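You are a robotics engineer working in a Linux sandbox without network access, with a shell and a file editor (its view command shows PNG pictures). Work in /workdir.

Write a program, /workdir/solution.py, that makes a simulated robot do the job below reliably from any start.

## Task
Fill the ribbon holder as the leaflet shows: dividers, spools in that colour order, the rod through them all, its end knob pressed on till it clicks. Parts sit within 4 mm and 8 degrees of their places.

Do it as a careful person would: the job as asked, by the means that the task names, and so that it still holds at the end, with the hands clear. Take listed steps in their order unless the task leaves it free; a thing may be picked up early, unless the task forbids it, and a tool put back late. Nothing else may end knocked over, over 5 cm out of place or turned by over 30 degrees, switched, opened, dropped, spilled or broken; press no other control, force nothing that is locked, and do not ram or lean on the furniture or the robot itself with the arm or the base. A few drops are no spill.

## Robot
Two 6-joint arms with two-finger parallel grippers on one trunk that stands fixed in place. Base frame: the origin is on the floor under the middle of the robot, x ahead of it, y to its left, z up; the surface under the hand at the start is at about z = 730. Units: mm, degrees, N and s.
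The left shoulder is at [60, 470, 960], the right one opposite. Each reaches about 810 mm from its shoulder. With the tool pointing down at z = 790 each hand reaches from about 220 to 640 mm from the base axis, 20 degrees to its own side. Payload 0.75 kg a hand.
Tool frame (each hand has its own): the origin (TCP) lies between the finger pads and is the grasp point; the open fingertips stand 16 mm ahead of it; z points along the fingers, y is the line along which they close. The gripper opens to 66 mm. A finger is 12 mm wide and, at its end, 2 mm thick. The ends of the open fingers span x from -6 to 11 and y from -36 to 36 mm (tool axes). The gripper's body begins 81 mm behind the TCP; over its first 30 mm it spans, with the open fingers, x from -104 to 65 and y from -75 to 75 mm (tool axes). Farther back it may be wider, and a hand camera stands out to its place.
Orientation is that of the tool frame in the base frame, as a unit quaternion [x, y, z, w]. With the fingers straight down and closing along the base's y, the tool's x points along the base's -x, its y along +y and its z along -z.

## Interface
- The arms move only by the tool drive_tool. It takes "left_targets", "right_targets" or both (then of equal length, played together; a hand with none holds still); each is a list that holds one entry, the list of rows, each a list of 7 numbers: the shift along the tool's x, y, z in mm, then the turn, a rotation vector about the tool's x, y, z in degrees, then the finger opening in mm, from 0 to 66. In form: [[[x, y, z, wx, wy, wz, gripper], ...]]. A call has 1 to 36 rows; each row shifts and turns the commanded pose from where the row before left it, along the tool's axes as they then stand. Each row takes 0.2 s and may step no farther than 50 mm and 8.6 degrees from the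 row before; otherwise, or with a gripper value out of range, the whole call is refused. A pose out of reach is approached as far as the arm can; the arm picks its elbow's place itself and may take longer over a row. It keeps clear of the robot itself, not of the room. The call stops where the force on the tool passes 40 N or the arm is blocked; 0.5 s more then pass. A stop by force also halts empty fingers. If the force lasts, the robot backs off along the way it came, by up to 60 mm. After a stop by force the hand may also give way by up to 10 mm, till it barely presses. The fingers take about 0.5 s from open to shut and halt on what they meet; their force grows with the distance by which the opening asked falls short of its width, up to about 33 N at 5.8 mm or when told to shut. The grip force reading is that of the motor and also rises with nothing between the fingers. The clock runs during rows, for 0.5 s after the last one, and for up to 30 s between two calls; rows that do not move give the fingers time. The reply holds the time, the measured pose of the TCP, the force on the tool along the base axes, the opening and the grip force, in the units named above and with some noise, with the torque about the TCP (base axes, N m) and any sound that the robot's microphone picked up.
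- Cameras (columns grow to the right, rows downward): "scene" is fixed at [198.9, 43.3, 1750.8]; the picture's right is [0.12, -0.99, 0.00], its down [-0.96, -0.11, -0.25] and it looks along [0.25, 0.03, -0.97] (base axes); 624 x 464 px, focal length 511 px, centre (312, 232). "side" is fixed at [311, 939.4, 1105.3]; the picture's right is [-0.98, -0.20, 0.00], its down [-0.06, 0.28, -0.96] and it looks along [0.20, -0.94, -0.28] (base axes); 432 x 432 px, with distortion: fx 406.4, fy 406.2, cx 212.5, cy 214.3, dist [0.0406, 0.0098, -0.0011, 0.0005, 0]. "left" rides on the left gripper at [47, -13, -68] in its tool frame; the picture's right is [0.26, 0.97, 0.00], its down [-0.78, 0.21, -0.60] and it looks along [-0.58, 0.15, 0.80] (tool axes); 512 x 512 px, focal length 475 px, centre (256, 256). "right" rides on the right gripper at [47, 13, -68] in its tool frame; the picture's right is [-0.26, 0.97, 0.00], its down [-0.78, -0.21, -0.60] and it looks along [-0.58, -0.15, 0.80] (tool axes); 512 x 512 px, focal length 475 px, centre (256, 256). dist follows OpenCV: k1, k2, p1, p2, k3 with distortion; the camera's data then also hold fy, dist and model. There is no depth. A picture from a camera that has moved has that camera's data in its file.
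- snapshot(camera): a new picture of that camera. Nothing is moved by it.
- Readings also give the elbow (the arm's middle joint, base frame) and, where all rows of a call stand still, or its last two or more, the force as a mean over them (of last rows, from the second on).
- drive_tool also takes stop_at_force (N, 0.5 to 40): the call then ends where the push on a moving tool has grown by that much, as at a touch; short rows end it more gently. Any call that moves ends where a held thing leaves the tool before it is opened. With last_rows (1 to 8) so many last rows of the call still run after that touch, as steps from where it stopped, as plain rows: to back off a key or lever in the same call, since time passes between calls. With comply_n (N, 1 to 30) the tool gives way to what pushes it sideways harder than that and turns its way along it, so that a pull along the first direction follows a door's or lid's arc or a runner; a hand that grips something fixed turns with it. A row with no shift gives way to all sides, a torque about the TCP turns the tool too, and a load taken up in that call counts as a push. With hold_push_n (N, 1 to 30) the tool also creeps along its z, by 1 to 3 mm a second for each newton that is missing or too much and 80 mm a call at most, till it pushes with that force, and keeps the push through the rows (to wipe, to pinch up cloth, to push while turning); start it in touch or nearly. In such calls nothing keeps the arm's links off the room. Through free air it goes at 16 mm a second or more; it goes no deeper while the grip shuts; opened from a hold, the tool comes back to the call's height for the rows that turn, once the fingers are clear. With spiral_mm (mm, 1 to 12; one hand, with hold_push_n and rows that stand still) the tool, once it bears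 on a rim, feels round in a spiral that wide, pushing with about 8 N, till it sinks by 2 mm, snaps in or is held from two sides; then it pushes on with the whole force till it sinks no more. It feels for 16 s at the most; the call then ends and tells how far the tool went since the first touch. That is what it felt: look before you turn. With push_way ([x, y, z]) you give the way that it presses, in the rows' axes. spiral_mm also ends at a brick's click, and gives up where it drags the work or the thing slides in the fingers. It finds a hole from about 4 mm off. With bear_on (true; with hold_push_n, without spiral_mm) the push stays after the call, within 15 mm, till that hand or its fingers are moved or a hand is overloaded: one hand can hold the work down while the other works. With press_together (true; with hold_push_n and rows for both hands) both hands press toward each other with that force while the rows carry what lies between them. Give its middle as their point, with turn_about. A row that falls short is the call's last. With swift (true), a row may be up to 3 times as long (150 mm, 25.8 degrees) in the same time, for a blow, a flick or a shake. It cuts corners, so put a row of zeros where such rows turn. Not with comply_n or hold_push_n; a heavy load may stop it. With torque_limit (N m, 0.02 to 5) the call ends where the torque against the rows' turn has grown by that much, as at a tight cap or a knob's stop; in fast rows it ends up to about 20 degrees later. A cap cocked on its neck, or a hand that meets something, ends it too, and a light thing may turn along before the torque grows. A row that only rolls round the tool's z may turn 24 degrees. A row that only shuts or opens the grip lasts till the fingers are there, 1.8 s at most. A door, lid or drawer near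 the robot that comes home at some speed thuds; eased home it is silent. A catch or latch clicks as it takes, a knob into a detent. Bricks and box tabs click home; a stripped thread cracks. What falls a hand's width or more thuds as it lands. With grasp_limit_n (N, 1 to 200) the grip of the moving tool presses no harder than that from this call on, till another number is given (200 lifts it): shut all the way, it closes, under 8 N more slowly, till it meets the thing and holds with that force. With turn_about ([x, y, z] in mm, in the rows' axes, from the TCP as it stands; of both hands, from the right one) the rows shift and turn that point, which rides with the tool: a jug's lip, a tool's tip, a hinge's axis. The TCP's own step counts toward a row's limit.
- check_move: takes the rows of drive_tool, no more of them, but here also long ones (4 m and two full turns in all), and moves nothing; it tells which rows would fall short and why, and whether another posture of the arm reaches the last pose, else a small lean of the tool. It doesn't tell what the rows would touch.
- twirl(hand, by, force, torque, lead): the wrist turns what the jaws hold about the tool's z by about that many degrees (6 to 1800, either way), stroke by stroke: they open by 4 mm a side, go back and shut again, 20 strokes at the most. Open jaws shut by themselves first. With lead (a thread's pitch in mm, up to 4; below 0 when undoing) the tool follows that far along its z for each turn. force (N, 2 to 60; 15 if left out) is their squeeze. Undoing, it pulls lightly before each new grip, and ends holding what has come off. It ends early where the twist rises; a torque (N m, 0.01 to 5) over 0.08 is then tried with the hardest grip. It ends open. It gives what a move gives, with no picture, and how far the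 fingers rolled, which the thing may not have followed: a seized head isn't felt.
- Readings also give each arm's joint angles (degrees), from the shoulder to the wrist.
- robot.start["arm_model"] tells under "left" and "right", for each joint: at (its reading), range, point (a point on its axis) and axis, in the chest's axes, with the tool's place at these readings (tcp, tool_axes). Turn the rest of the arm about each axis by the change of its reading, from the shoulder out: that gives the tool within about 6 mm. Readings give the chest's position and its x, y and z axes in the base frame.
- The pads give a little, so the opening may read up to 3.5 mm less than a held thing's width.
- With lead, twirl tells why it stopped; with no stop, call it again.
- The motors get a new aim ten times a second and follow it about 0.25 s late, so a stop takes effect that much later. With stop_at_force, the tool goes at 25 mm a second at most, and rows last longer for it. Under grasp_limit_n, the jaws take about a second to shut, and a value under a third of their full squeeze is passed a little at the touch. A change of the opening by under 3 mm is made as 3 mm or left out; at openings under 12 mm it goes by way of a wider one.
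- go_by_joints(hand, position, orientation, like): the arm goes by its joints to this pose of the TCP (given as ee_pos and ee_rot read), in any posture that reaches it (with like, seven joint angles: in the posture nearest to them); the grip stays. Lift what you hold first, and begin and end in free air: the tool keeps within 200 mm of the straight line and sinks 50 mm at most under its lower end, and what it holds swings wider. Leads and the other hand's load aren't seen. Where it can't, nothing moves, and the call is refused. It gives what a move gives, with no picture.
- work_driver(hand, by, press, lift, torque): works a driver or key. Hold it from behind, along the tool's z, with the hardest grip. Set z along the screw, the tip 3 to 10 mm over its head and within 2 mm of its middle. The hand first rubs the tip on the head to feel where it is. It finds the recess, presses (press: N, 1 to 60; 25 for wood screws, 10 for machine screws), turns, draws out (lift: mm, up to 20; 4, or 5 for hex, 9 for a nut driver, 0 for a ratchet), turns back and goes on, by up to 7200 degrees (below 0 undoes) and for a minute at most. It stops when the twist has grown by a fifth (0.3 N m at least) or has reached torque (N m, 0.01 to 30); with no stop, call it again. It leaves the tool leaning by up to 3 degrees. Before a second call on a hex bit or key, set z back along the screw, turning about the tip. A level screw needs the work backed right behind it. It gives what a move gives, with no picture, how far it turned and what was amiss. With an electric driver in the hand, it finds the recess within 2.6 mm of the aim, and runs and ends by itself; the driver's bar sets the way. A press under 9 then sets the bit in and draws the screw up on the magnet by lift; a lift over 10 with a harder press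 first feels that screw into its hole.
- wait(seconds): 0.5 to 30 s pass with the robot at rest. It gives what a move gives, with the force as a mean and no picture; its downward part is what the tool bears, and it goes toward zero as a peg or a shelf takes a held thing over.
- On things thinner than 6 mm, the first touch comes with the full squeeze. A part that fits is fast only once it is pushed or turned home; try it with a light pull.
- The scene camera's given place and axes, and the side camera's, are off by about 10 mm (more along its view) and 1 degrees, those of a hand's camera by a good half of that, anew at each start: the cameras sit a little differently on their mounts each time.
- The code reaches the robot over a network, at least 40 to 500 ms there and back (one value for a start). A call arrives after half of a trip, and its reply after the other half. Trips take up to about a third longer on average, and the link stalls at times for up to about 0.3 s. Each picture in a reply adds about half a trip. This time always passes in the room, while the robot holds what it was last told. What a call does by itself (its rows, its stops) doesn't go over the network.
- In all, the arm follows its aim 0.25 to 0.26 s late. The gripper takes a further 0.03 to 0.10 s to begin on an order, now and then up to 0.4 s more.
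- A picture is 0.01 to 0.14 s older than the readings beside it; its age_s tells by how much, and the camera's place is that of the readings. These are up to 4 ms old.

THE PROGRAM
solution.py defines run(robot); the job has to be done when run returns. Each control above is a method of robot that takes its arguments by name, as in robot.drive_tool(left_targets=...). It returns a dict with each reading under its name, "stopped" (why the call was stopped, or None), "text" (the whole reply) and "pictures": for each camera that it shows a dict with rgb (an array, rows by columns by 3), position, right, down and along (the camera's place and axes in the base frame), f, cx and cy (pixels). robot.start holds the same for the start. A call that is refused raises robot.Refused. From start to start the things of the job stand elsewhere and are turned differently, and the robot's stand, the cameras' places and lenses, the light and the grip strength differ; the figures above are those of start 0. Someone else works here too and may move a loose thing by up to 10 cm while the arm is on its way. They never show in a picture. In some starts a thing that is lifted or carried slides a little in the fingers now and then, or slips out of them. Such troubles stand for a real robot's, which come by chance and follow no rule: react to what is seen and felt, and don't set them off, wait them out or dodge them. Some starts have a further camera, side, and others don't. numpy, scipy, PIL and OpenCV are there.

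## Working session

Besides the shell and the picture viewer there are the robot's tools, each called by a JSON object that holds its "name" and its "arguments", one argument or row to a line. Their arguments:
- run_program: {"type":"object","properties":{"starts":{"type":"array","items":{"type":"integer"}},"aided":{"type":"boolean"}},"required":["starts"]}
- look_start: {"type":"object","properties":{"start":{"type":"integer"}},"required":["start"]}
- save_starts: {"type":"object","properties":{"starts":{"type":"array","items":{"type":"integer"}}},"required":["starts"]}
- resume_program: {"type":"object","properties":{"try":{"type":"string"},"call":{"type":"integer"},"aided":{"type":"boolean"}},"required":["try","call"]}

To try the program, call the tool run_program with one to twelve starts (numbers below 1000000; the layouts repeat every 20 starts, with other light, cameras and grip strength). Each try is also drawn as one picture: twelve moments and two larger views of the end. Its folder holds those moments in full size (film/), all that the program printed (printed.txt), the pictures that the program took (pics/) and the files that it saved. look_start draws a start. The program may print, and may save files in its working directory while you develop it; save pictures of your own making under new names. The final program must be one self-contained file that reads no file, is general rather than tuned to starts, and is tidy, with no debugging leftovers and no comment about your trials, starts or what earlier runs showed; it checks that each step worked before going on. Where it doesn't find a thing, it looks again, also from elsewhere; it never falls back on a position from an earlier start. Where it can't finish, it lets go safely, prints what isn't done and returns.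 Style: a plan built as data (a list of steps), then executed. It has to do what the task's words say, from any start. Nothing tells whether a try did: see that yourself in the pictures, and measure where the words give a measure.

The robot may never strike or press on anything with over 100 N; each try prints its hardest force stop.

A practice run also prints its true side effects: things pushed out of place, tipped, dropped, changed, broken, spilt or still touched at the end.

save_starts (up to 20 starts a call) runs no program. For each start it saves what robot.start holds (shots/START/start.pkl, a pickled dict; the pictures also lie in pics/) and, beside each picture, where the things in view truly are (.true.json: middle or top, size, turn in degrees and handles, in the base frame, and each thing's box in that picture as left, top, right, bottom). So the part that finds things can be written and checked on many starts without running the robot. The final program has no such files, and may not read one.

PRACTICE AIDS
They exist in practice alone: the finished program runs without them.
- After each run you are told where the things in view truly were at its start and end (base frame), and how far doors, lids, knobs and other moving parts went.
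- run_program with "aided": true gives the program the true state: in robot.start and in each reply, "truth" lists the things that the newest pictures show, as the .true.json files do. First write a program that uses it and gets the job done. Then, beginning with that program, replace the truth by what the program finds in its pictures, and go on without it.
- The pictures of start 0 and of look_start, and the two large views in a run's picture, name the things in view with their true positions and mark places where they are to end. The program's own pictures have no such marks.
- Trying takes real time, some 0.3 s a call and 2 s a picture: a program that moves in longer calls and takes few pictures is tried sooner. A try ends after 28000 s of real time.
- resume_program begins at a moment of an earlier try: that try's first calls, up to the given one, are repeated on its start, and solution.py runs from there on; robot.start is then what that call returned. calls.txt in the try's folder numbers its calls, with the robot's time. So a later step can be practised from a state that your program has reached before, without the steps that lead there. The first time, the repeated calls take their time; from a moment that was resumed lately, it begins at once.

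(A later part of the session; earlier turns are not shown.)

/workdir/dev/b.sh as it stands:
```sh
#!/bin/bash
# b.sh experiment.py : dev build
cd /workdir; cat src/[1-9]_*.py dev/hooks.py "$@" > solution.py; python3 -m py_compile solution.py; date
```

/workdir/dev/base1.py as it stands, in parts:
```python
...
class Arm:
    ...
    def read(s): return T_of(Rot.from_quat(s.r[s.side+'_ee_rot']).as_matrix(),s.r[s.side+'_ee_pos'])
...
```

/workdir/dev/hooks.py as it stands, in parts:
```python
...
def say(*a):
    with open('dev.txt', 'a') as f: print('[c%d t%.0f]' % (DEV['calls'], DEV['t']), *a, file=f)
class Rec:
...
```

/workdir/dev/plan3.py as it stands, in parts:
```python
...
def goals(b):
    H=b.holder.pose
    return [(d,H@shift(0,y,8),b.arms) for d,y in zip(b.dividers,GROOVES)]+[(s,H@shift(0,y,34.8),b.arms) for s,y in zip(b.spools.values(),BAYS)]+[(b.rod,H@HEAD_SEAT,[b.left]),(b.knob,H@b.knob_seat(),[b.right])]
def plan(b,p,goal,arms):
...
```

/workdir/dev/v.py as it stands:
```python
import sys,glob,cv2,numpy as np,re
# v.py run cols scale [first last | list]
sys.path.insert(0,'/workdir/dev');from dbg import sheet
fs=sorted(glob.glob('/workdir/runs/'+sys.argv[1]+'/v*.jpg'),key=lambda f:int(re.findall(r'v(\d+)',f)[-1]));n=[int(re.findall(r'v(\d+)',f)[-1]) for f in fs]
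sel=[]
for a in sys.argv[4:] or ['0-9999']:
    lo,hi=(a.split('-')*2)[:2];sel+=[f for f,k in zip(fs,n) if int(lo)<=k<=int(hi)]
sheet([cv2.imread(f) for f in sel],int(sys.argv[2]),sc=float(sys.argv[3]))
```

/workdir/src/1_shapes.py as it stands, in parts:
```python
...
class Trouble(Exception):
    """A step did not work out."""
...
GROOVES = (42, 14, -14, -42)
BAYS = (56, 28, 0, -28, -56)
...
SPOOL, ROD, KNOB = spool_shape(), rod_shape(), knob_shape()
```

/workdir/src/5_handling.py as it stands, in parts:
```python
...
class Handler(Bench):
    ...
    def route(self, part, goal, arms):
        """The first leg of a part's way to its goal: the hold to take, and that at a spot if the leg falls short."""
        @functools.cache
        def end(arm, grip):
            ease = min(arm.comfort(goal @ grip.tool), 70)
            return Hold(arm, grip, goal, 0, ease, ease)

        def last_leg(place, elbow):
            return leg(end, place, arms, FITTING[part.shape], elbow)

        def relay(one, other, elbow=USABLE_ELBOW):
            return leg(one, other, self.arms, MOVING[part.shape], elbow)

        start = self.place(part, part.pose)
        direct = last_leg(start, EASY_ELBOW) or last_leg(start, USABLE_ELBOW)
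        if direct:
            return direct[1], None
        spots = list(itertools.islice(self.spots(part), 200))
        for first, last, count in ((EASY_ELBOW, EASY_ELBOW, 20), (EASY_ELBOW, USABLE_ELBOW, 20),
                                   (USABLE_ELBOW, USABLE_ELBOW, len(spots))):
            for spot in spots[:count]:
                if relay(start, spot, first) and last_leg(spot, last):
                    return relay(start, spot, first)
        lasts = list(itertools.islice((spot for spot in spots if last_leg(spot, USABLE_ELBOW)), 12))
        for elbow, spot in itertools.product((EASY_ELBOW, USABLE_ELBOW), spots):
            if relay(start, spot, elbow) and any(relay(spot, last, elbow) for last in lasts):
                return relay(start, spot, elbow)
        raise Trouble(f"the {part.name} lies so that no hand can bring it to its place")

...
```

```bash
cd /workdir; python3 - <<'EOF'
p='src/5_handling.py'; s=open(p).read()
s=s.replace('''        raise Trouble(f"the {part.name} lies so that no hand''','''        self.misses.clear()
        raise Trouble(f"the {part.name} lies so that no hand''')
open(p,'w').write(s)
EOF
sed -i 's/b.knob_seat()/b.end_seat(b.right)/' dev/plan3.py; timeout 550 python3 dev/plan3.py 0 1 3 4 5 6 10 12 16 2>&1 | cut -c1-150 | grep -E "layout|FAIL|>|knob|rod"
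```

```text
layout 0 [490.0, 122.0]
   divider 1 r w4 o32 l25/25 e60 >[-178  -50    0    0] l w4 o32 l10/10 e70 0.7s
   divider 2 r w4 o32 l25/25 e70 >[-178  -50    0    0] l w4 o32 l10/10 e70 0.7s
   divider 3 r w4 o32 l25/25 e70 >[-178  -50    0    0] l w4 o32 l10/10 e70 0.8s
   divider 4 r w4 o32 l25/25 e70 >[-178  -50    0    0] l w4 o32 l10/10 e70 0.7s
   yellow spool r w18 o46 l5/10 e70 >[-178 -125   27    0] l w18 o46 l10/10 e68 2.6s
   purple spool r w18 o46 l5/10 e70 >[-178 -125   27    0] l w18 o46 l15/15 e70 2.6s
   rod l w22 o50 l25/25 e70 0.1s
   knob r w22 o50 l35/35 e57 0.2s
layout 1 [440.0, 172.0]
   divider 2 r w4 o32 l15/15 e56 >[-178 -200    0   60] l w4 o32 l10/10 e70 1.9s
   divider 3 r w4 o32 l15/15 e68 >[-178 -200    0   60] l w4 o32 l10/10 e70 1.9s
   divider 4 r w4 o32 l0/0 e62 >[-178 -175    0   60] l w4 o32 l10/10 e70 0.9s
   purple spool r w18 o46 l5/10 e70 >[-178 -175   27    0] l w18 o46 l10/10 e70 2.5s
   rod l w22 o50 l25/25 e70 0.1s
   knob l w22 o50 l10/10 e70 >[-178 -175    0    0] r w22 o50 l35/35 e70 1.4s
layout 3 [440.0, 22.0]
   divider 1 r w4 o32 l10/10 e70 >[-178  -25    0  180] l w4 o32 l10/10 e61 0.5s
   red spool r w18 o46 l5/10 e70 >[-178  -25   27    0] l w18 o46 l10/10 e70 2.7s
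   rod l w22 o50 l25/25 e69 0.0s
   knob r w22 o50 l35/35 e46 0.1s
layout 4 [540.0, 122.0]
   divider 1 r w4 o32 l45/45 e62 >[-178  -50    0    0] l w4 o32 l10/10 e70 1.1s
   divider 2 r w4 o32 l45/45 e70 >[-178  -50    0    0] l w4 o32 l10/10 e70 1.1s
   divider 3 r w4 o32 l45/45 e70 >[-178  -50    0    0] l w4 o32 l15/15 e70 1.2s
   divider 4 r w4 o32 l45/45 e65 >[-178  -50    0    0] l w4 o32 l20/20 e70 1.2s
   red spool r w18 o46 l5/10 e70 >[-178 -125   27    0] l w18 o46 l25/10 e70 2.5s
   yellow spool r w18 o46 l10/10 e70 >[-178 -125   27    0] l w18 o46 l15/15 e63 2.5s
   rod l w22 o50 l25/25 e70 0.0s
   knob l w22 o50 l10/10 e70 >[-178 -125    0  -20] r w22 o50 l35/35 e70 1.2s
layout 5 [440.0, 122.0]
   divider 1 r w4 o32 l15/15 e59 >[-178 -150    0   60] l w4 o32 l10/10 e70 2.3s
   divider 2 r w4 o32 l0/0 e52 >[-178 -125    0   60] l w4 o32 l10/10 e70 1.5s
   divider 3 r w4 o32 l0/0 e64 >[-178 -125    0   60] l w4 o32 l10/10 e70 1.6s
   divider 4 r w4 o32 l0/0 e70 >[-178 -125    0   60] l w4 o32 l10/10 e70 1.5s
   yellow spool r w18 o46 l5/10 e70 >[-178 -125   27    0] l w18 o46 l10/10 e70 2.6s
   purple spool r w18 o46 l5/10 e70 >[-178 -125   27    0] l w18 o46 l10/10 e70 2.7s
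   rod l w22 o50 l25/25 e70 0.1s
   knob r w22 o50 l35/35 e70 0.1s
layout 6 [490.0, 72.0]
   divider 1 r w4 o32 l10/10 e56 >[-178  -50    0    0] l w4 o32 l10/10 e70 0.6s
   divider 2 r w4 o32 l10/10 e67 >[-178  -50    0    0] l w4 o32 l10/10 e70 0.6s
   divider 3 r w4 o32 l10/10 e70 >[-178  -50    0    0] l w4 o32 l15/15 e70 0.6s
   orange spool r w18 o46 l5/10 e70 >[-178  -75   27    0] l w18 o46 l10/10 e68 2.9s
   green spool r w18 o46 l5/10 e70 >[-178  -75   27    0] l w18 o46 l20/20 e70 2.8s
   rod l w22 o50 l25/25 e70 0.1s
   knob r w22 o50 l35/35 e70 0.2s
layout 10 [440.0, -28.0]
   rod l w22 o50 l25/25 e63 0.1s
   knob r w22 o50 l35/35 e70 0.1s
layout 12 [490.0, 172.0]
   divider 1 r w4 o32 l35/35 e52 >[-178 -175    0   90] l w4 o32 l10/10 e70 1.5s
   divider 2 r w4 o32 l25/25 e56 >[-178 -175    0  120] l w4 o32 l10/10 e70 0.7s
   divider 3 r w4 o32 l15/15 e57 >[-178 -175    0  120] l w4 o32 l10/10 e70 0.7s
   divider 4 r w4 o32 l10/10 e62 >[-178 -175    0  120] l w4 o32 l10/10 e70 0.6s
   orange spool r w18 o46 l5/10 e70 >[-178 -175   27    0] l w18 o46 l10/10 e68 2.8s
   rod l w22 o50 l25/25 e70 0.1s
   knob l w22 o50 l10/10 e68 >[-178 -175    0    0] r w22 o50 l35/35 e70 1.5s
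layout 16 [540.0, 122.0]
   divider 1 r w4 o32 l45/45 e62 >[-178  -50    0    0] l w4 o32 l10/10 e70 1.1s
   divider 2 r w4 o32 l45/45 e70 >[-178  -50    0    0] l w4 o32 l10/10 e70 1.2s
   divider 3 r w4 o32 l45/45 e70 >[-178  -50    0    0] l w4 o32 l15/15 e70 1.3s
   divider 4 r w4 o32 l45/45 e65 >[-178  -50    0    0] l w4 o32 l20/20 e70 1.3s
   orange spool r w18 o46 l10/10 e70 >[-178 -125   27    0] l w18 o46 l25/10 e70 2.9s
   purple spool r w18 o46 l5/10 e70 >[-178 -125   27    0] l w18 o46 l25/25 e70 2.8s
   rod l w22 o50 l25/25 e70 0.1s
   knob r w22 o50 l35/35 e41 0.2s
```

```bash
cd /workdir; cat > dev/full.py <<'EOF'

import traceback
def verdict(robot):
    r = robot.snapshot(camera='scene'); t = r.get('truth')
    if not t: return
    t = t['things'] if isinstance(t, dict) else t
    get = lambda n: np.array([x['centre'] for x in t if x['name'] == n]).reshape(-1, 3)
    d, s, rod, knob = get('divider'), get('ribbon spool'), get('spool rod'), get('end knob')
    if len(d) == 4 and len(rod) and len(knob):
        o = d.mean(0); u = (rod[0] - knob[0]) * [1, 1, 0]; u /= norm(u); R = np.array([np.cross(u, [0, 0, 1]), u, [0, 0, 1]])
        rel = lambda a: sorted(((a - o * [1, 1, 0]) @ R.T).tolist(), key=lambda p: -p[1])
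        dd = np.array(rel(d)) - [(0, y, 768.5) for y in GROOVES]
        ds = np.array(rel(s)) - [(0, y, 774.5) for y in BAYS] if len(s) == 5 else np.full((1, 3), 99.)
        say('VERDICT div %.1f spool %.1f' % (norm(dd, axis=1).max(), norm(ds, axis=1).max()), 'spool y', ds[:, 1], 'x', ds[:, 0], 'rod', np.array(rel(rod))[0], 'knob', np.array(rel(knob))[0], 'tilts', [x['tilt'] for x in t if x['name'] in ('divider', 'ribbon spool')])
    else: say('VERDICT incomplete', len(d), len(s), len(rod), len(knob))
_run = run
def run(robot):
    robot = Rec(robot)
    try: _run(robot); verdict(robot)
    except Exception: say(traceback.format_exc()); print('CRASH', traceback.format_exc()[-300:])
EOF
cat > dev/sum.sh <<'EOF'
#!/bin/bash
# sum.sh RUN : one short report for each start
cd /workdir
for d in $(ls -dv runs/$1_*); do f=$d/dev.txt
echo "== $d  pecks $(grep -c PECK $f) feeds $(grep -c FEED $f) knobtries $(grep -c ' KNOB' $f) press $(grep PRESS $f | awk '{printf "%s%s ",$4,($5=="True"?"!":"")}') pull $(grep PULL $f | awk '{printf "%s ",$4}') $(grep 'SEATED knob' $f | tail -1 | sed -E 's/.*holder/holder/')"
grep -E "TROUBLE|LOCATE|Error|VERDICT|heard: [^s]" $f | cut -c1-210
grep TEXT $f | grep -v "TEXT None" | awk '{c=$1; $1=$2=$3=""; print c $0}' | cut -c1-80 | tr '\n' ';'; echo
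done
EOF
chmod +x dev/sum.sh; dev/b.sh dev/full.py
```

```text
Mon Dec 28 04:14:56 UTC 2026
```

{"name": "run_program", "arguments": {
  "starts": [41,42,43,44,46,47,48,49],
  "aided": true
}}

```text
start 41: the program ran to its end; ended at 782 s after 433 calls; force stops 0; side effects: none; picture: runs/030_start41/film.png
truly, at the start (base frame, mm): ribbon spool middle [330.0, 25.0, 765.0], turned 0.0 degrees; ribbon spool middle [330.0, -131.0, 765.0], turned 0.0 degrees; ribbon spool middle [330.0, -79.0, 765.0], turned 0.0 degrees; ribbon spool middle [330.0, 77.0, 765.0], turned 0.0 degrees; ribbon spool middle [330.0, -27.0, 765.0], turned 0.0 degrees; divider middle [480.0, -18.0, 759.0], turned -90.0 degrees; divider middle [480.0, -58.0, 759.0], turned -90.0 degrees; divider middle [480.0, -98.0, 759.0], turned -90.0 degrees; divider middle [480.0, -138.0, 759.0], turned -90.0 degrees; spool rod middle [310.0, 374.0, 757.0], turned -179.0 degrees; end knob middle [325.0, 231.0, 748.0], turned 84.0 degrees; ribbon holder middle [440.0, 172.0, 767.0], turned -90.0 degrees; ribbon work board middle [400.0, 172.0, 744.0], turned -90.0 degrees; ribbon holder leaflet middle [722.0, 95.0, 863.0], turned -88.0 degrees
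truly, at the end (base frame, mm): ribbon spool middle [437.0, 227.0, 775.0], turned 0.0 degrees; ribbon spool middle [439.0, 199.0, 775.0], turned 1.0 degrees; ribbon spool middle [435.0, 171.0, 775.0], turned -180.0 degrees; ribbon spool middle [436.0, 144.0, 775.0], turned 1.0 degrees; ribbon spool middle [441.0, 115.0, 775.0], turned -179.0 degrees; divider middle [437.0, 213.0, 769.0], turned -89.0 degrees; divider middle [437.0, 185.0, 769.0], turned -89.0 degrees; divider middle [437.0, 157.0, 769.0], turned -89.0 degrees; divider middle [438.0, 130.0, 769.0], turned 91.0 degrees; spool rod middle [437.0, 176.0, 774.0], turned -163.0 degrees; end knob middle [439.0, 86.0, 774.0], turned -179.0 degrees; leaf pane middle [396.0, 658.0, 739.0], turned 0.0 degrees; leaf pane middle [502.0, 646.0, 739.0], turned 144.0 degrees; leaf pane middle [394.0, 742.0, 739.0], turned -94.0 degrees; leaf pane middle [495.0, 724.0, 739.0], turned 38.0 degrees; ribbon holder middle [437.0, 172.0, 767.0], turned -89.0 degrees
The ribbon holder is filled.

start 42: the program ran to its end; ended at 722 s after 413 calls; force stops 0; side effects: none; picture: runs/030_start42/film.png
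truly, at the start (base frame, mm): ribbon spool middle [380.0, -25.0, 765.0], turned 0.0 degrees; ribbon spool middle [380.0, -181.0, 765.0], turned 0.0 degrees; ribbon spool middle [380.0, -129.0, 765.0], turned 0.0 degrees; ribbon spool middle [380.0, 27.0, 765.0], turned 0.0 degrees; ribbon spool middle [380.0, -77.0, 765.0], turned 0.0 degrees; divider middle [530.0, -68.0, 759.0], turned -90.0 degrees; divider middle [530.0, -108.0, 759.0], turned -90.0 degrees; divider middle [530.0, -148.0, 759.0], turned -90.0 degrees; divider middle [530.0, -188.0, 759.0], turned -90.0 degrees; spool rod middle [360.0, 324.0, 757.0], turned -179.0 degrees; end knob middle [407.0, 85.0, 748.0], turned 68.0 degrees; ribbon work board middle [450.0, 122.0, 744.0], turned -90.0 degrees; ribbon holder middle [490.0, 122.0, 767.0], turned -90.0 degrees
truly, at the end (base frame, mm): ribbon spool middle [488.0, 177.0, 775.0], turned 180.0 degrees; ribbon spool middle [492.0, 149.0, 775.0], turned 0.0 degrees; ribbon spool middle [493.0, 119.0, 775.0], turned 0.0 degrees; ribbon spool middle [493.0, 92.0, 775.0], turned -179.0 degrees; ribbon spool middle [488.0, 64.0, 775.0], turned -180.0 degrees; divider middle [490.0, 162.0, 769.0], turned -90.0 degrees; divider middle [490.0, 134.0, 769.0], turned -90.0 degrees; divider middle [490.0, 106.0, 769.0], turned -90.0 degrees; divider middle [491.0, 78.0, 769.0], turned -90.0 degrees; spool rod middle [490.0, 124.0, 774.0], turned -164.0 degrees; end knob middle [490.0, 35.0, 774.0], turned 0.0 degrees; leaf pane middle [446.0, 608.0, 739.0], turned 0.0 degrees; leaf pane middle [443.0, 692.0, 739.0], turned -94.0 degrees; leaf pane middle [551.0, 597.0, 739.0], turned 144.0 degrees; leaf pane middle [544.0, 674.0, 739.0], turned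 38.0 degrees
The ribbon holder is filled.

start 43: the program ran to its end; ended at 688 s after 366 calls; force stops 0; side effects: none; picture: runs/030_start43/film.png
truly, at the start (base frame, mm): ribbon spool middle [330.0, -125.0, 765.0], turned 0.0 degrees; ribbon spool middle [330.0, -281.0, 765.0], turned 0.0 degrees; ribbon spool middle [330.0, -229.0, 765.0], turned 0.0 degrees; ribbon spool middle [330.0, -73.0, 765.0], turned 0.0 degrees; ribbon spool middle [330.0, -177.0, 765.0], turned 0.0 degrees; divider middle [480.0, -168.0, 759.0], turned -90.0 degrees; divider middle [480.0, -208.0, 759.0], turned -90.0 degrees; divider middle [480.0, -248.0, 759.0], turned -90.0 degrees; divider middle [480.0, -288.0, 759.0], turned -90.0 degrees; spool rod middle [310.0, 224.0, 757.0], turned -179.0 degrees; end knob middle [354.0, -19.0, 748.0], turned -73.0 degrees; ribbon holder middle [440.0, 22.0, 767.0], turned -90.0 degrees; ribbon work board middle [400.0, 22.0, 744.0], turned -90.0 degrees; ribbon holder leaflet middle [738.0, 3.0, 863.0], turned -103.0 degrees
truly, at the end (base frame, mm): ribbon spool middle [437.0, 73.0, 775.0], turned 1.0 degrees; ribbon spool middle [439.0, 47.0, 775.0], turned 2.0 degrees; ribbon spool middle [440.0, 19.0, 775.0], turned 2.0 degrees; ribbon spool middle [437.0, -8.0, 775.0], turned 2.0 degrees; ribbon spool middle [436.0, -39.0, 775.0], turned 2.0 degrees; divider middle [437.0, 60.0, 769.0], turned -88.0 degrees; divider middle [437.0, 33.0, 769.0], turned -88.0 degrees; divider middle [438.0, 5.0, 769.0], turned -88.0 degrees; divider middle [439.0, -24.0, 769.0], turned -88.0 degrees; spool rod middle [437.0, 22.0, 774.0], turned -162.0 degrees; end knob middle [440.0, -67.0, 774.0], turned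 -178.0 degrees; leaf pane middle [396.0, 508.0, 739.0], turned 0.0 degrees; leaf pane middle [394.0, 592.0, 739.0], turned -94.0 degrees; leaf pane middle [502.0, 496.0, 739.0], turned 144.0 degrees; leaf pane middle [495.0, 574.0, 739.0], turned 38.0 degrees; leaf frame middle [510.0, 758.0, 736.0], turned -90.0 degrees
Trying to lay the orange spool in its bay: the orange spool slipped out of the fingers.
The ribbon holder is filled.

start 44: the program ran to its end; ended at 713 s after 440 calls; force stops 0; side effects: none; picture: runs/030_start44/film.png
truly, at the start (base frame, mm): ribbon spool middle [430.0, -25.0, 765.0], turned 0.0 degrees; ribbon spool middle [430.0, -181.0, 765.0], turned 0.0 degrees; ribbon spool middle [430.0, -129.0, 765.0], turned 0.0 degrees; ribbon spool middle [430.0, 27.0, 765.0], turned 0.0 degrees; ribbon spool middle [430.0, -77.0, 765.0], turned 0.0 degrees; divider middle [580.0, -68.0, 759.0], turned -90.0 degrees; divider middle [580.0, -108.0, 759.0], turned -90.0 degrees; divider middle [580.0, -148.0, 759.0], turned -90.0 degrees; divider middle [580.0, -188.0, 759.0], turned -90.0 degrees; spool rod middle [410.0, 324.0, 757.0], turned -179.0 degrees; end knob middle [432.0, 172.0, 748.0], turned -152.0 degrees; ribbon work board middle [500.0, 122.0, 744.0], turned -90.0 degrees; ribbon holder middle [540.0, 122.0, 767.0], turned -90.0 degrees
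truly, at the end (base frame, mm): ribbon spool middle [539.0, 178.0, 775.0], turned -180.0 degrees; ribbon spool middle [538.0, 149.0, 775.0], turned 180.0 degrees; ribbon spool middle [542.0, 121.0, 775.0], turned 0.0 degrees; ribbon spool middle [541.0, 93.0, 775.0], turned -1.0 degrees; ribbon spool middle [537.0, 64.0, 775.0], turned 179.0 degrees; divider middle [541.0, 163.0, 769.0], turned -90.0 degrees; divider middle [540.0, 136.0, 769.0], turned -90.0 degrees; divider middle [540.0, 107.0, 769.0], turned -90.0 degrees; divider middle [540.0, 79.0, 769.0], turned -90.0 degrees; spool rod middle [540.0, 126.0, 774.0], turned -165.0 degrees; end knob middle [539.0, 36.0, 774.0], turned -1.0 degrees; leaf pane middle [496.0, 608.0, 739.0], turned 0.0 degrees
The ribbon holder is filled.

start 46: the program ran to its end; ended at 659 s after 409 calls; force stops 0; side effects: none; picture: runs/030_start46/film.png
truly, at the start (base frame, mm): ribbon spool middle [380.0, -75.0, 765.0], turned 0.0 degrees; ribbon spool middle [380.0, -231.0, 765.0], turned 0.0 degrees; ribbon spool middle [380.0, -179.0, 765.0], turned 0.0 degrees; ribbon spool middle [380.0, -23.0, 765.0], turned 0.0 degrees; ribbon spool middle [380.0, -127.0, 765.0], turned 0.0 degrees; divider middle [530.0, -118.0, 759.0], turned -90.0 degrees; divider middle [530.0, -158.0, 759.0], turned -90.0 degrees; divider middle [530.0, -198.0, 759.0], turned -90.0 degrees; divider middle [530.0, -238.0, 759.0], turned -90.0 degrees; spool rod middle [360.0, 274.0, 757.0], turned -179.0 degrees; end knob middle [350.0, 47.0, 748.0], turned 52.0 degrees; ribbon work board middle [450.0, 72.0, 744.0], turned -90.0 degrees; ribbon holder middle [490.0, 72.0, 767.0], turned -90.0 degrees
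truly, at the end (base frame, mm): ribbon spool middle [489.0, 122.0, 775.0], turned 179.0 degrees; ribbon spool middle [492.0, 95.0, 775.0], turned 0.0 degrees; ribbon spool middle [491.0, 68.0, 775.0], turned -1.0 degrees; ribbon spool middle [493.0, 39.0, 775.0], turned 180.0 degrees; ribbon spool middle [492.0, 12.0, 775.0], turned 1.0 degrees; divider middle [490.0, 109.0, 769.0], turned -90.0 degrees; divider middle [491.0, 81.0, 769.0], turned -90.0 degrees; divider middle [491.0, 53.0, 769.0], turned -90.0 degrees; divider middle [490.0, 26.0, 769.0], turned -90.0 degrees; spool rod middle [490.0, 72.0, 774.0], turned -164.0 degrees; end knob middle [490.0, -18.0, 774.0], turned -180.0 degrees; leaf pane middle [446.0, 558.0, 739.0], turned 0.0 degrees; leaf pane middle [444.0, 642.0, 739.0], turned -94.0 degrees; leaf pane middle [552.0, 546.0, 739.0], turned 144.0 degrees; leaf pane middle [545.0, 624.0, 739.0], turned 38.0 degrees
The ribbon holder is filled.

start 47: the program ran to its end; ended at 687 s after 420 calls; force stops 0; side effects: none; picture: runs/030_start47/film.png
truly, at the start (base frame, mm): ribbon spool middle [380.0, -25.0, 765.0], turned 0.0 degrees; ribbon spool middle [380.0, -181.0, 765.0], turned 0.0 degrees; ribbon spool middle [380.0, -129.0, 765.0], turned 0.0 degrees; ribbon spool middle [380.0, 27.0, 765.0], turned 0.0 degrees; ribbon spool middle [380.0, -77.0, 765.0], turned 0.0 degrees; divider middle [530.0, -68.0, 759.0], turned -90.0 degrees; divider middle [530.0, -108.0, 759.0], turned -90.0 degrees; divider middle [530.0, -148.0, 759.0], turned -90.0 degrees; divider middle [530.0, -188.0, 759.0], turned -90.0 degrees; spool rod middle [360.0, 324.0, 757.0], turned -179.0 degrees; end knob middle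 [374.0, 146.0, 748.0], turned 86.0 degrees; ribbon holder middle [490.0, 122.0, 767.0], turned -90.0 degrees; ribbon work board middle [450.0, 122.0, 744.0], turned -90.0 degrees
truly, at the end (base frame, mm): ribbon spool middle [488.0, 179.0, 775.0], turned 180.0 degrees; ribbon spool middle [491.0, 151.0, 775.0], turned -1.0 degrees; ribbon spool middle [489.0, 122.0, 775.0], turned -1.0 degrees; ribbon spool middle [489.0, 94.0, 775.0], turned -1.0 degrees; ribbon spool middle [487.0, 66.0, 775.0], turned 179.0 degrees; divider middle [491.0, 164.0, 769.0], turned -91.0 degrees; divider middle [491.0, 136.0, 769.0], turned -91.0 degrees; divider middle [490.0, 108.0, 769.0], turned -91.0 degrees; divider middle [490.0, 80.0, 769.0], turned -91.0 degrees; spool rod middle [490.0, 126.0, 774.0], turned -165.0 degrees; end knob middle [489.0, 37.0, 774.0], turned -1.0 degrees; leaf pane middle [446.0, 608.0, 739.0], turned 0.0 degrees; leaf pane middle [444.0, 692.0, 739.0], turned -94.0 degrees; leaf pane middle [552.0, 596.0, 739.0], turned 144.0 degrees; leaf pane middle [545.0, 674.0, 739.0], turned 38.0 degrees
The ribbon holder is filled.

start 48: the program ran to its end; ended at 380 s after 171 calls; force stops 0; side effects: none; picture: runs/030_start48/film.png
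truly, at the start (base frame, mm): ribbon spool middle [330.0, -25.0, 765.0], turned 0.0 degrees; ribbon spool middle [330.0, -181.0, 765.0], turned 0.0 degrees; ribbon spool middle [330.0, -129.0, 765.0], turned 0.0 degrees; ribbon spool middle [330.0, 27.0, 765.0], turned 0.0 degrees; ribbon spool middle [330.0, -77.0, 765.0], turned 0.0 degrees; divider middle [480.0, -68.0, 759.0], turned -90.0 degrees; divider middle [480.0, -108.0, 759.0], turned -90.0 degrees; divider middle [480.0, -148.0, 759.0], turned -90.0 degrees; divider middle [480.0, -188.0, 759.0], turned -90.0 degrees; spool rod middle [310.0, 324.0, 757.0], turned -179.0 degrees; end knob middle [364.0, 163.0, 748.0], turned 170.0 degrees; ribbon holder middle [440.0, 122.0, 767.0], turned -90.0 degrees; ribbon work board middle [400.0, 122.0, 744.0], turned -90.0 degrees; ribbon holder leaflet middle [728.0, 123.0, 863.0], turned -98.0 degrees
truly, at the end (base frame, mm): ribbon spool middle [330.0, -25.0, 765.0], turned 0.0 degrees; ribbon spool middle [330.0, -181.0, 765.0], turned 0.0 degrees; ribbon spool middle [330.0, -129.0, 765.0], turned 0.0 degrees; ribbon spool middle [330.0, 27.0, 765.0], turned 0.0 degrees; ribbon spool middle [330.0, -77.0, 765.0], turned 0.0 degrees; divider middle [441.0, 166.0, 769.0], turned -90.0 degrees; divider middle [440.0, 137.0, 769.0], turned 90.0 degrees; divider middle [249.0, 4.0, 741.0], turned 171.0 degrees; divider middle [480.0, -188.0, 759.0], turned -90.0 degrees; spool rod middle [310.0, 324.0, 757.0], turned -179.0 degrees; end knob middle [364.0, 163.0, 748.0], turned 170.0 degrees; leaf pane middle [396.0, 608.0, 739.0], turned 0.0 degrees; leaf pane middle [502.0, 596.0, 739.0], turned 144.0 degrees; leaf pane middle [495.0, 674.0, 739.0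], turned 38.0 degrees; leaf pane middle [621.0, 612.0, 740.0], turned 86.0 degrees
Trying to slot divider 3 into its grooves: the divider 3 is not where it was expected.
Trying to slot divider 3 into its grooves: the divider 3 lies so that no hand can bring it to its place.
Trying to slot divider 3 into its grooves: the divider 3 lies so that no hand can bring it to its place.
Trying to slot divider 3 into its grooves: the divider 3 lies so that no hand can bring it to its place.
Trying to slot divider 3 into its grooves: the divider 3 lies so that no hand can bring it to its place.
Trying to slot divider 3 into its grooves: the divider 3 was not gripped.
Not done: slot divider 3 into its grooves; slot divider 4 into its grooves; lay the red spool in its bay; lay the orange spool in its bay; lay the yellow spool in its bay; lay the green spool in its bay; lay the purple spool in its bay; push the rod through from the left; press the knob on till it clicks.

start 49: the program ran to its end; ended at 885 s after 458 calls; force stops 0; side effects: none; picture: runs/030_start49/film.png
truly, at the start (base frame, mm): ribbon spool middle [330.0, 25.0, 765.0], turned 0.0 degrees; ribbon spool middle [330.0, -131.0, 765.0], turned 0.0 degrees; ribbon spool middle [330.0, -79.0, 765.0], turned 0.0 degrees; ribbon spool middle [330.0, 77.0, 765.0], turned 0.0 degrees; ribbon spool middle [330.0, -27.0, 765.0], turned 0.0 degrees; divider middle [480.0, -18.0, 759.0], turned -90.0 degrees; divider middle [480.0, -58.0, 759.0], turned -90.0 degrees; divider middle [480.0, -98.0, 759.0], turned -90.0 degrees; divider middle [480.0, -138.0, 759.0], turned -90.0 degrees; spool rod middle [310.0, 374.0, 757.0], turned -179.0 degrees; end knob middle [333.0, 235.0, 748.0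], turned 75.0 degrees; ribbon holder middle [440.0, 172.0, 767.0], turned -90.0 degrees; ribbon work board middle [400.0, 172.0, 744.0], turned -90.0 degrees
truly, at the end (base frame, mm): ribbon spool middle [442.0, 228.0, 775.0], turned 0.0 degrees; ribbon spool middle [445.0, 199.0, 775.0], turned 180.0 degrees; ribbon spool middle [441.0, 169.0, 775.0], turned -179.0 degrees; ribbon spool middle [442.0, 142.0, 775.0], turned -1.0 degrees; ribbon spool middle [445.0, 115.0, 775.0], turned 180.0 degrees; divider middle [442.0, 212.0, 769.0], turned -90.0 degrees; divider middle [442.0, 185.0, 769.0], turned -90.0 degrees; divider middle [442.0, 157.0, 769.0], turned -90.0 degrees; divider middle [442.0, 129.0, 769.0], turned 90.0 degrees; spool rod middle [442.0, 175.0, 774.0], turned -164.0 degrees; end knob middle [442.0, 85.0, 774.0], turned 0.0 degrees; leaf pane middle [396.0, 658.0, 739.0], turned 0.0 degrees; leaf pane middle [394.0, 742.0, 739.0], turned -94.0 degrees; leaf pane middle [502.0, 646.0, 739.0], turned 144.0 degrees; leaf pane middle [495.0, 724.0, 739.0], turned 38.0 degrees; ribbon work board middle [400.0, 172.0, 744.0], turned -90.0 degrees
Trying to press the knob on till it clicks: the knob is not where it was expected.
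The ribbon holder is filled.
```

```bash
cd /workdir; dev/sum.sh 030
```

```text
== runs/030_start41  pecks 4 feeds 19 knobtries 1 press 15 18 21 24 27 30!  pull -0.3  holder [-1.4  0.3  0.8  0.   0.   0.4]
[c433 t782] VERDICT div 0.9 spool 2.6 spool y [-0.3 -0.3 -0.2  0.8 -0.3] x [ 1.   2.4 -2.3 -1.9  2.5] rod [ -0.1   4.8 774. ] knob [ -0.1 -85.3 774. ] tilts [90, 90, 90, 90, 90, 0, 0, 0, 0]
[c408   stopped in row 6 (right hand): the arm was blocked; the commanded pose i;[c411   stopped in row 5 (right hand): the arm was blocked; the commanded pose i;[c414   stopped in row 6 (right hand): the arm was blocked; the commanded pose i;
== runs/030_start42  pecks 4 feeds 18 knobtries 1 press 15 18!  pull -0.4  holder [ 1.5 -0.9  0.8  0.   0.  -0.4]
[c413 t722] VERDICT div 0.9 spool 3.0 spool y [ 1.  1. -1.  0.  0.] x [-2.2  1.8  2.8  2.8 -2.2] rod [ -0.2   4.  774. ] knob [ -0.2 -85.  774. ] tilts [90, 90, 90, 90, 90, 0, 0, 0, 0]

== runs/030_start43  pecks 4 feeds 19 knobtries 1 press 15 18 21 24!  pull -0.2  holder [-0.6 -0.5  0.8  0.   0.   0.1]
[c163 t320] TROUBLE lay the orange spool in its bay the orange spool slipped out of the fingers
[c168 t329] LOCATE orange spool [-108.2 -313.1   15. ] [-110.9 -309.3   26.8    0.     0.   179.3] 140 1.00 0.0
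[c366 t687] VERDICT div 1.0 spool 4.0 spool y [-1.5  0.4  0.4  1.5 -1.4] x [ 1.1  2.2  2.3 -1.6 -3.7] rod [ -0.6   3.5 774. ] knob [ -0.6 -85.5 774. ] tilts [90, 90, 90, 90, 90, 0, 0, 0, 0]
[c162   stopped in row 6 (right hand): the held thing left the tool; the command;[c347   stopped in row 6 (right hand): the arm was blocked; the commanded pose i;
== runs/030_start44  pecks 5 feeds 19 knobtries 1 press 15 18 21!  pull 0.2  holder [ 1.6  0.4  0.8  0.   0.  -1.5]
[c440 t713] VERDICT div 1.0 spool 3.0 spool y [ 0.7 -0.3 -0.2 -0.2 -1.3] x [-1.9 -2.6  1.8  1.1 -2.6] rod [ -0.3   4.7 774. ] knob [ -0.3 -85.3 774. ] tilts [90, 90, 90, 90, 90, 0, 0, 0, 0]
[c421   stopped in row 6 (left hand): the arm was blocked (hand on something out;
== runs/030_start46  pecks 6 feeds 18 knobtries 1 press 15 18 21 24!  pull 0.0  holder [ 1.5 -3.7  0.8  0.   0.  -1. ]
[c409 t658] VERDICT div 1.0 spool 2.6 spool y [-1.2 -0.2  0.8 -0.2  0.8] x [-1.5  1.5  0.5  2.5  1.5] rod [ -0.5   4.8 774. ] knob [ -0.5 -85.2 774. ] tilts [90, 90, 90, 90, 90, 0, 0, 0, 0]
[c387   stopped in row 7 (right hand): the arm was blocked; the commanded pose i;[c390   stopped in row 5 (right hand): the arm was blocked; the commanded pose i;
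== runs/030_start47  pecks 5 feeds 19 knobtries 1 press 15!  pull 0.2  holder [ 1.4  0.6  0.8  0.   0.  -1.1]
[c420 t687] VERDICT div 0.6 spool 3.3 spool y [ 1.  1. -0. -0. -0.] x [-3.1  0.2 -1.5 -1.2 -2.9] rod [ -0.5   4.  774. ] knob [ -0.5 -85.  774. ] tilts [90, 90, 90, 90, 90, 0, 0, 0, 0]

== runs/030_start48  pecks 2 feeds 0 knobtries 0 press  pull  
[c118 t224] TROUBLE slot divider 3 into its grooves the divider 3 is not where it was expected
[c124 t238] LOCATE divider 3 [-185.  -138.4   15. ] [-173.9 -128.1    4.5   52.   -91.5  -89.9] 145 0.89 1.5
[c124 t238] TROUBLE slot divider 3 into its grooves the divider 3 lies so that no hand can bring it to its place
[c129 t256] LOCATE divider 3 [ 4.6 70.8 15. ] [ -12.7   62.5    2.2   11.7  -44.3 -102.4] 52 0.74 1.5
[c129 t256] TROUBLE slot divider 3 into its grooves the divider 3 lies so that no hand can bring it to its place
[c134 t270] LOCATE divider 3 [-191.5 -142.    15. ] [-173.9 -127.5    4.9   51.4  -94.3  -87.5] 128 0.91 1.5
[c134 t270] TROUBLE slot divider 3 into its grooves the divider 3 lies so that no hand can bring it to its place
[c137 t283] TROUBLE slot divider 3 into its grooves the divider 3 lies so that no hand can bring it to its place
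[c140 t290] LOCATE divider 3 [171.4 477.1  15. ] [150.5 483.4  -1.8  15.3  65.1  16.6] 79 0.51 1.5
[c142 t300] LOCATE divider 3 [171.4 477.1  15. ] [151.6 481.6  -0.3  31.2  80.4  35.6] 70 0.63 1.5
[c149 t322] LOCATE divider 3 [   7.8 -266.6   15. ] [  14.9 -276.     3.8   -3.5  -28.4  -91.3] 79 0.58 1.5
[c152 t336] LOCATE divider 3 [   7.8 -266.6   15. ] [  14.8 -263.3   18.9   -2.3   -4.4  -91. ] 119 0.56 1.5
[c154 t346] LOCATE divider 3 [  46.  -287.6   15. ] [  55.9 -288.8    0.2   14.2  -15.3  -89.3] 78 0.89 1.5
[c167 t372] TROUBLE slot divider 3 into its grooves the divider 3 was not gripped
[c171 t380] VERDICT div 189.4 spool 181.9 spool y [ -35.6  -56.9  -78.2  -99.5 -120.8] x [ -69.6  -86.1 -102.7 -119.2 -135.8] rod [  5.9 308.4 757. ] knob [  5.9 138.6 748. ] tilts [90, 90, 90, 90, 90, 0, 0, 90

== runs/030_start49  pecks 6 feeds 19 knobtries 3 press 15 18 21 24!  pull -0.4  holder [ 3.9 -0.5  0.8  0.   0.  -1.1]
[c355 t688] TROUBLE press the knob on till it clicks the knob is not where it was expected
[c360 t699] LOCATE knob [-74.7   2.9  15. ] [ -75.1    2.6   -0.    -0.    -0.  -150. ] 51 0.86 0.0
[c458 t885] VERDICT div 0.9 spool 3.1 spool y [ 1.2  0.2 -1.8 -0.8  0.2] x [ 0.  3. -1.  0.  3.] rod [  0.    4.2 774. ] knob [  0.  -85.8 774. ] tilts [90, 90, 90, 90, 90, 0, 0, 0, 0]
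[c439   stopped in row 6 (left hand): the arm was blocked (hand on something out;
```

```bash
cd /workdir; for s in 41 42 43 44 46 47 49; do echo == $s; grep -E "SEATED .* spool" runs/030_start$s/dev.txt | sed -E 's/holder.*//' | cut -c1-90 | awk '{$1=$2=$3="";printf "%s |", $0}' | sed 's/ spool//g; s/  */ /g'; echo; grep VERDICT runs/030_start$s/dev.txt | sed -E 's/.*spool y/y/; s/rod.*//'; done; sed -n '/CHECKPOINT lay_spoolgreen/,/CHECKPOINT lay_spoolpurple/p' runs/030_start43/dev.txt | cut -c1-200
```

```text
== 41
 red [-1.5 -0.6 0.7 0.1 0. -0.4] | orange [ 1. -0.3 1. 0.1 0. -0. ] | yellow [-2.8 -1.1 0.6 -0.3 -0. -0.6] | green [-4.2 -0.3 1.1 -1. -0. -0.9] | purple [ 2.3 -1.1 0.7 -0.2 -0. -0.5] |
y [-0.3 -0.3 -0.2  0.8 -0.3] x [ 1.   2.4 -2.3 -1.9  2.5] 
== 42
 red [-4.2 0.9 1.4 0.7 -0. -0.2] | orange [ 1.4 0.2 0.9 -0.6 0. -0.9] | yellow [ 0.5 -1.3 -0.3 -1.3 0. -1.5] | green [ 2.8 -0.1 0.5 -1.4 0. -1.2] | purple [-2.8 -0.3 0.8 -0.1 0. 0. ] |
y [ 1.  1. -1.  0.  0.] x [-2.2  1.8  2.8  2.8 -2.2] 
== 43
 red [-0.1 -1.1 1.4 0.8 -0. -0.5] | orange [0. 1.3 1.2 0.1 0. 1.2] | yellow [ 2.1 0.6 1.1 -0. -0. 0.1] | green [-2.9 1.4 0.8 0. 0. 0.7] | purple [-4.4 -2.2 1.8 -0.2 -0. -0.1] |
y [-1.5  0.4  0.4  1.5 -1.4] x [ 1.1  2.2  2.3 -1.6 -3.7] 
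== 44
 red [-1.2 0.3 1.6 -0.2 0. 0.4] | orange [-4.4 -0.2 1.3 -1.1 0. -0.9] | yellow [ 0. -1.1 -0.5 -1.5 0. -1.8] | green [ 0.3 -0.1 0.8 -0.1 0. -0.9] | purple [-4. -1.6 1.3 0. -0. -0.9] |
y [ 0.7 -0.3 -0.2 -0.2 -1.3] x [-1.9 -2.6  1.8  1.1 -2.6] 
== 46
 red [-2. -1.6 0.8 -0.2 0. -0.7] | orange [ 2.3 -0.7 1.4 0. -0. 0.1] | yellow [-3.4 0.3 1.1 0.1 -0. 0.2] | green [ 2.5 -0.7 1. -0.1 0. 0.5] | purple [ 2.1 -0.3 0.8 -0. 0. 0.6] |
y [-1.2 -0.2  0.8 -0.2  0.8] x [-1.5  1.5  0.5  2.5  1.5] 
== 47
 red [-4.3 0.9 1.1 0.2 0. -0.3] | orange [-0.2 0.1 1.3 -0.4 -0. -1.1] | yellow [-0.9 -0.9 0.5 -1.5 -0. -1.4] | green [-0.1 -0.4 1.4 -0.2 -0. -0.7] | purple [-4.2 0.6 1.3 0.1 0. -0.9] |
y [ 1.  1. -0. -0. -0.] x [-3.1  0.2 -1.5 -1.2 -2.9] 
== 49
 red [ 0.3 1.3 1.5 0.2 -0. 0.1] | orange [-0.9 -1.4 1. -1.1 0. -1.6] | yellow [-2.3 -1.1 1.2 -0.1 0. 0.1] | green [-4.2 -0.1 1.2 -0.1 0. -0.1] | purple [ 2.6 0.2 1. -0.1 0. -0.5] |
y [ 1.2  0.2 -1.8 -0.8  0.2] x [ 0.  3. -1.  0.  3.] 
[c228 t446] CHECKPOINT lay_spoolgreen
[c228 t446] route purple spool right width 18 open 46 ease 70 tool [-103.9 -199.    59.9   -0.     5.     0.6] grip [ -2.8   0.   33.6   0.  -10.    0. ] spot None
[c230 t451]   look r n869 sup0.97 dtool [-0.2  0.9 -0.1  0.  -0.1  0. ] board:698/0.97 purple:171/0.97 
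[c232 t454]   look r n807 sup0.91 dtool [-0.3 -0.4 -0.7 -0.1 -0.2 -0. ] board:584/0.91 purple:223/0.91 
[c232 t454]   miss [ 1.  -0.9  0.5  0.2 -0.3 -0.2]
[c234 t457]   gap 17.3 32.6 [-0.3  0.3  0.  -0.1  0.1 -0. ]
[c237 t463]   look r n432 sup0.90 dtool [ 1.   0.2 -0.  -0.2  0.3 -0.2] board:123/0.96 holder:44/0.92 d2:13/0.52 d3:27/0.90 d4:30/0.83 orange:16/0.86 yellow:86/0.85 green:93/0.96 HELD 169/0.98 [-0.3  
[c237 t463]   over [-0.3  0.9 54.1  2.2  0.1  0.6] hold [0. 0. 0. 0. 0. 0.]
[c239 t466]   look r n486 sup0.90 dtool [-0.2  0.  -0.3 -0.1 -0.1  0. ] board:115/0.96 holder:51/0.94 d3:33/0.86 d4:79/0.66 yellow:83/0.94 green:125/0.97 HELD 170/0.98 [ 0.  -0.   0.   0.1  0.   0. ]
[c239 t466]   over [-1.2  0.3 35.6 -0.1 -0.   0.2] hold [ 0.  -0.   0.   0.1  0.   0. ]
[c241 t469]   look r n539 sup0.92 dtool [-0.3 -0.4  0.1  0.2 -0.1 -0. ] board:70/0.95 holder:71/0.84 d3:44/0.93 d4:71/0.70 yellow:143/0.98 green:140/0.99 HELD 173/0.99 [ 0.  -0.1  0.1  0.2  0.   0.1]
[c242 t472]   lower 0.0 [-1.  -1.4 -0.4 -0.3  0.2 -0.2] [-5.4 -6.1  1.1]
[c247 t480]   look r n981 sup0.92 dtool [-0.9 -1.6  0.9 -0.2  0.   0.1] board:184/0.99 holder:209/0.90 d3:27/0.74 d4:64/0.79 orange:38/0.89 yellow:123/0.90 green:202/0.94 purple:134/0.93 
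[c247 t480] SEATED purple spool [-4.4 -2.2  1.8 -0.2 -0.  -0.1] holder [-0.1  0.5  0.8  0.   0.  -0.1]
[c247 t480] CHECKPOINT lay_spoolpurple
```

```bash
cd /workdir; sed -n '/CHECKPOINT slot_divider1/,/c134/p' runs/030_start48/dev.txt | cut -c1-230; python3 dev/v.py 030_start48 4 0.8 100-134
```

```text
[c100 t192] CHECKPOINT slot_divider1
[c100 t192] route divider 3 right width 4 open 32 ease 64 tool [  40.  -270.2   42.     0.     0.     0.3] grip [-0.  0. 42.  0.  0.  0.] spot (array([-178., -125.,    0.,    0.,    0.,   60.]), 70)
[c104 t204]   look r n610 sup0.89 dtool [-0.7  1.7 -0.8 -0.1  0.  -0. ] board:389/0.93 d3:112/0.82 d4:109/0.81 
[c106 t207]   look r n566 sup0.91 dtool [ 0.  -0.5 -0.4  0.3  0.1  0.2] board:354/0.92 d3:146/0.87 d4:66/0.94 
[c106 t207]   miss [ 0.4 -0.4  1.  -0.2  0.  -0.1]
[c108 t209]   gap 3.2 32.5 [ 0.3  0.5  0.5 -0.2 -0.2  0.1]
[c112 t218]   look r n234 sup0.91 dtool [ 1.  -0.6  0.4 -0.3  0.2  0.1] board:147/0.93 red:75/0.93 green:11/0.73 HELD 88/0.91 [ 0.5 -0.5 -0.5  1.   0.2 -0.4]
[c113 t220]   lower 2.0 [-0.9  0.7  2.6 -0.  -0.1  0. ] [0.3 1.2 1.8]
[c114 t221]   lower -1.9 [ 0.1  0.7  0.9  0.1 -0.  -0.1] [1.  1.6 9.3]
[c118 t224]   look r n687 sup0.82 dtool [ 0.4 -0.3  0.7  0.  -0.  -0.1] board:253/0.95 holder:79/0.85 d2:11/0.80 d3:107/0.27 red:96/0.93 green:108/0.91 knob:33/0.97 
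[c118 t224] TROUBLE slot divider 3 into its grooves the divider 3 is not where it was expected
[c122 t232] find_holder [-0.2  2.   0.8  0.   0.  -0.1] 0.9574468
[c124 t238]   look r n499 sup0.92 dtool [ 1.3  2.7  0.3  0.3 -0.  -0.2] board:274/0.93 red:123/0.99 green:102/0.80 
[c124 t238] LOCATE divider 3 [-185.  -138.4   15. ] [-173.9 -128.1    4.5   52.   -91.5  -89.9] 145 0.89 1.5
[c124 t238] TROUBLE slot divider 3 into its grooves the divider 3 lies so that no hand can bring it to its place
[c127 t251] find_holder [-0.2  2.   0.8  0.   0.  -0.1] 0.95893925
[c129 t256]   look l n785 sup0.87 dtool [ 0.8 -3.5 -0.3  0.4  0.2 -0.3] board:131/0.81 holder:371/0.94 d1:132/0.85 d2:119/0.75 knob:32/0.77 
[c129 t256] LOCATE divider 3 [ 4.6 70.8 15. ] [ -12.7   62.5    2.2   11.7  -44.3 -102.4] 52 0.74 1.5
[c129 t256] TROUBLE slot divider 3 into its grooves the divider 3 lies so that no hand can bring it to its place
[c132 t264] find_holder [-0.2  2.1  0.8  0.   0.  -0.1] 0.95104307
[c134 t270]   look r n744 sup0.86 dtool [-0.1  2.   0.2 -0.1 -0.1  0.1] board:344/0.95 red:110/0.83 yellow:52/0.44 green:104/0.77 purple:134/0.92 
```

View /workdir/tmp/a.png

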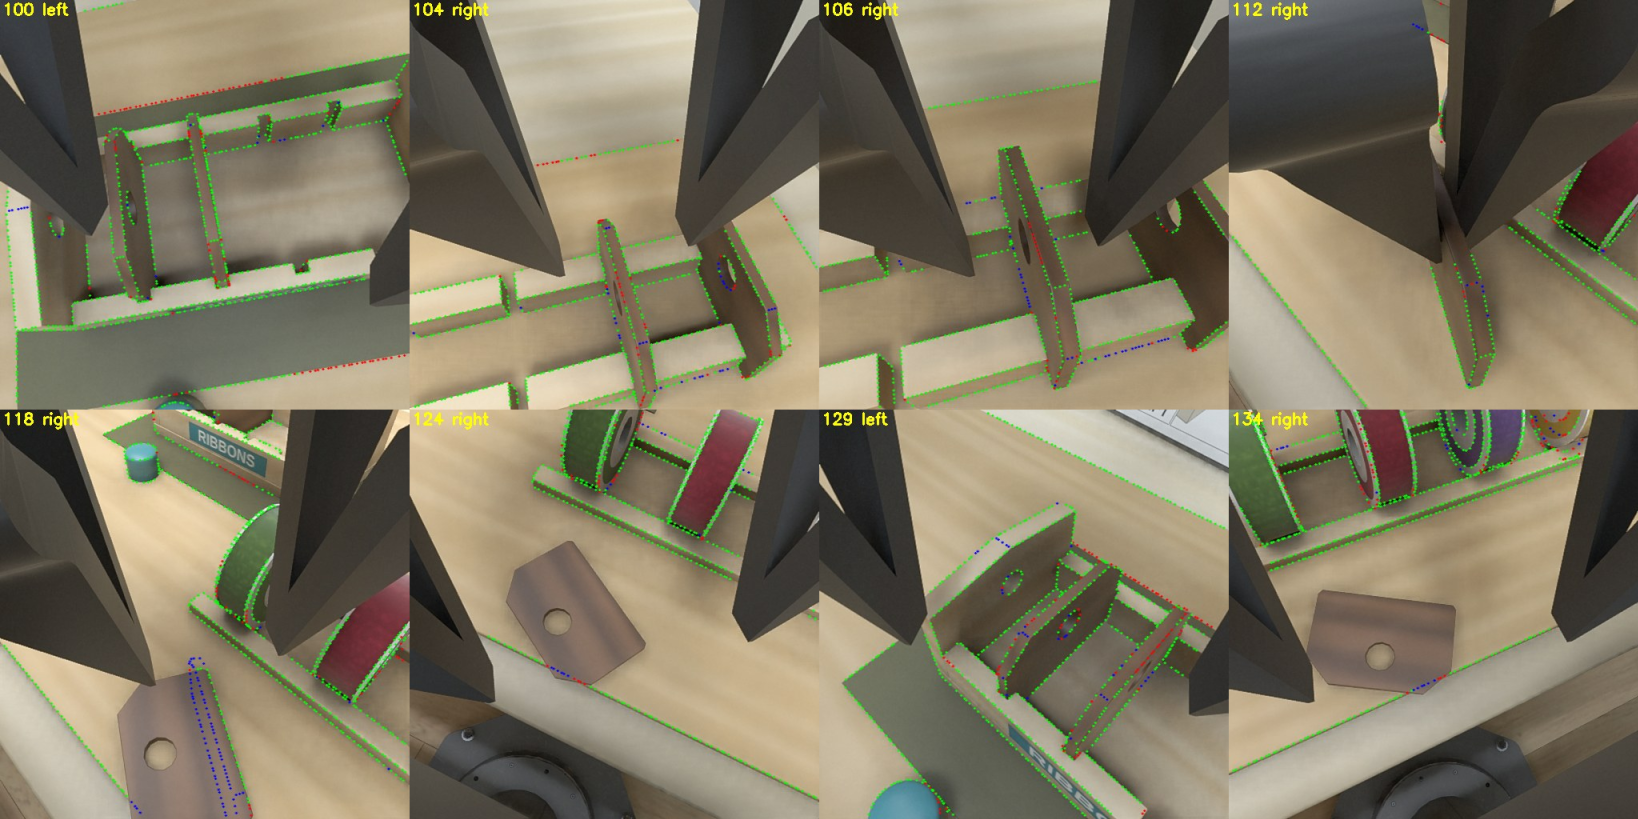

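```bash
cd /workdir; sed -n '110,119p' runs/030_start48/calls.txt; cat > solution.py <<'EOF'
import numpy as np, cv2
def run(robot):
    def show(tag, r):
        p = robot.snapshot(camera='right'); t = p['truth']; t = t['things'] if isinstance(t, dict) else t
        print(tag, r['right_ee_pos'], r['right_opening'], r['right_ft_force'], [(x['centre'], x['tilt']) for x in t if x['name'] == 'divider' and x['centre'][0] < 300])
        return p['pictures']['right']['rgb'][::-1, ::-1, ::-1]
    ims = [show('relaxed', robot.start)]
    for o in (7, 12, 32):
        ims.append(show(o, robot.drive_tool(right_targets=[[[0] * 6 + [o]]])))
    cv2.imwrite('rel.png', np.hstack(ims))
EOF
```

```text
110 214.8 s drive_tool
111 217.7 s drive_tool
112 217.8 s snapshot
113 219.6 s drive_tool
114 220.8 s drive_tool
115 221.6 s drive_tool
116 222.6 s drive_tool
117 224.3 s drive_tool
118 224.3 s snapshot
119 230.5 s drive_tool
```

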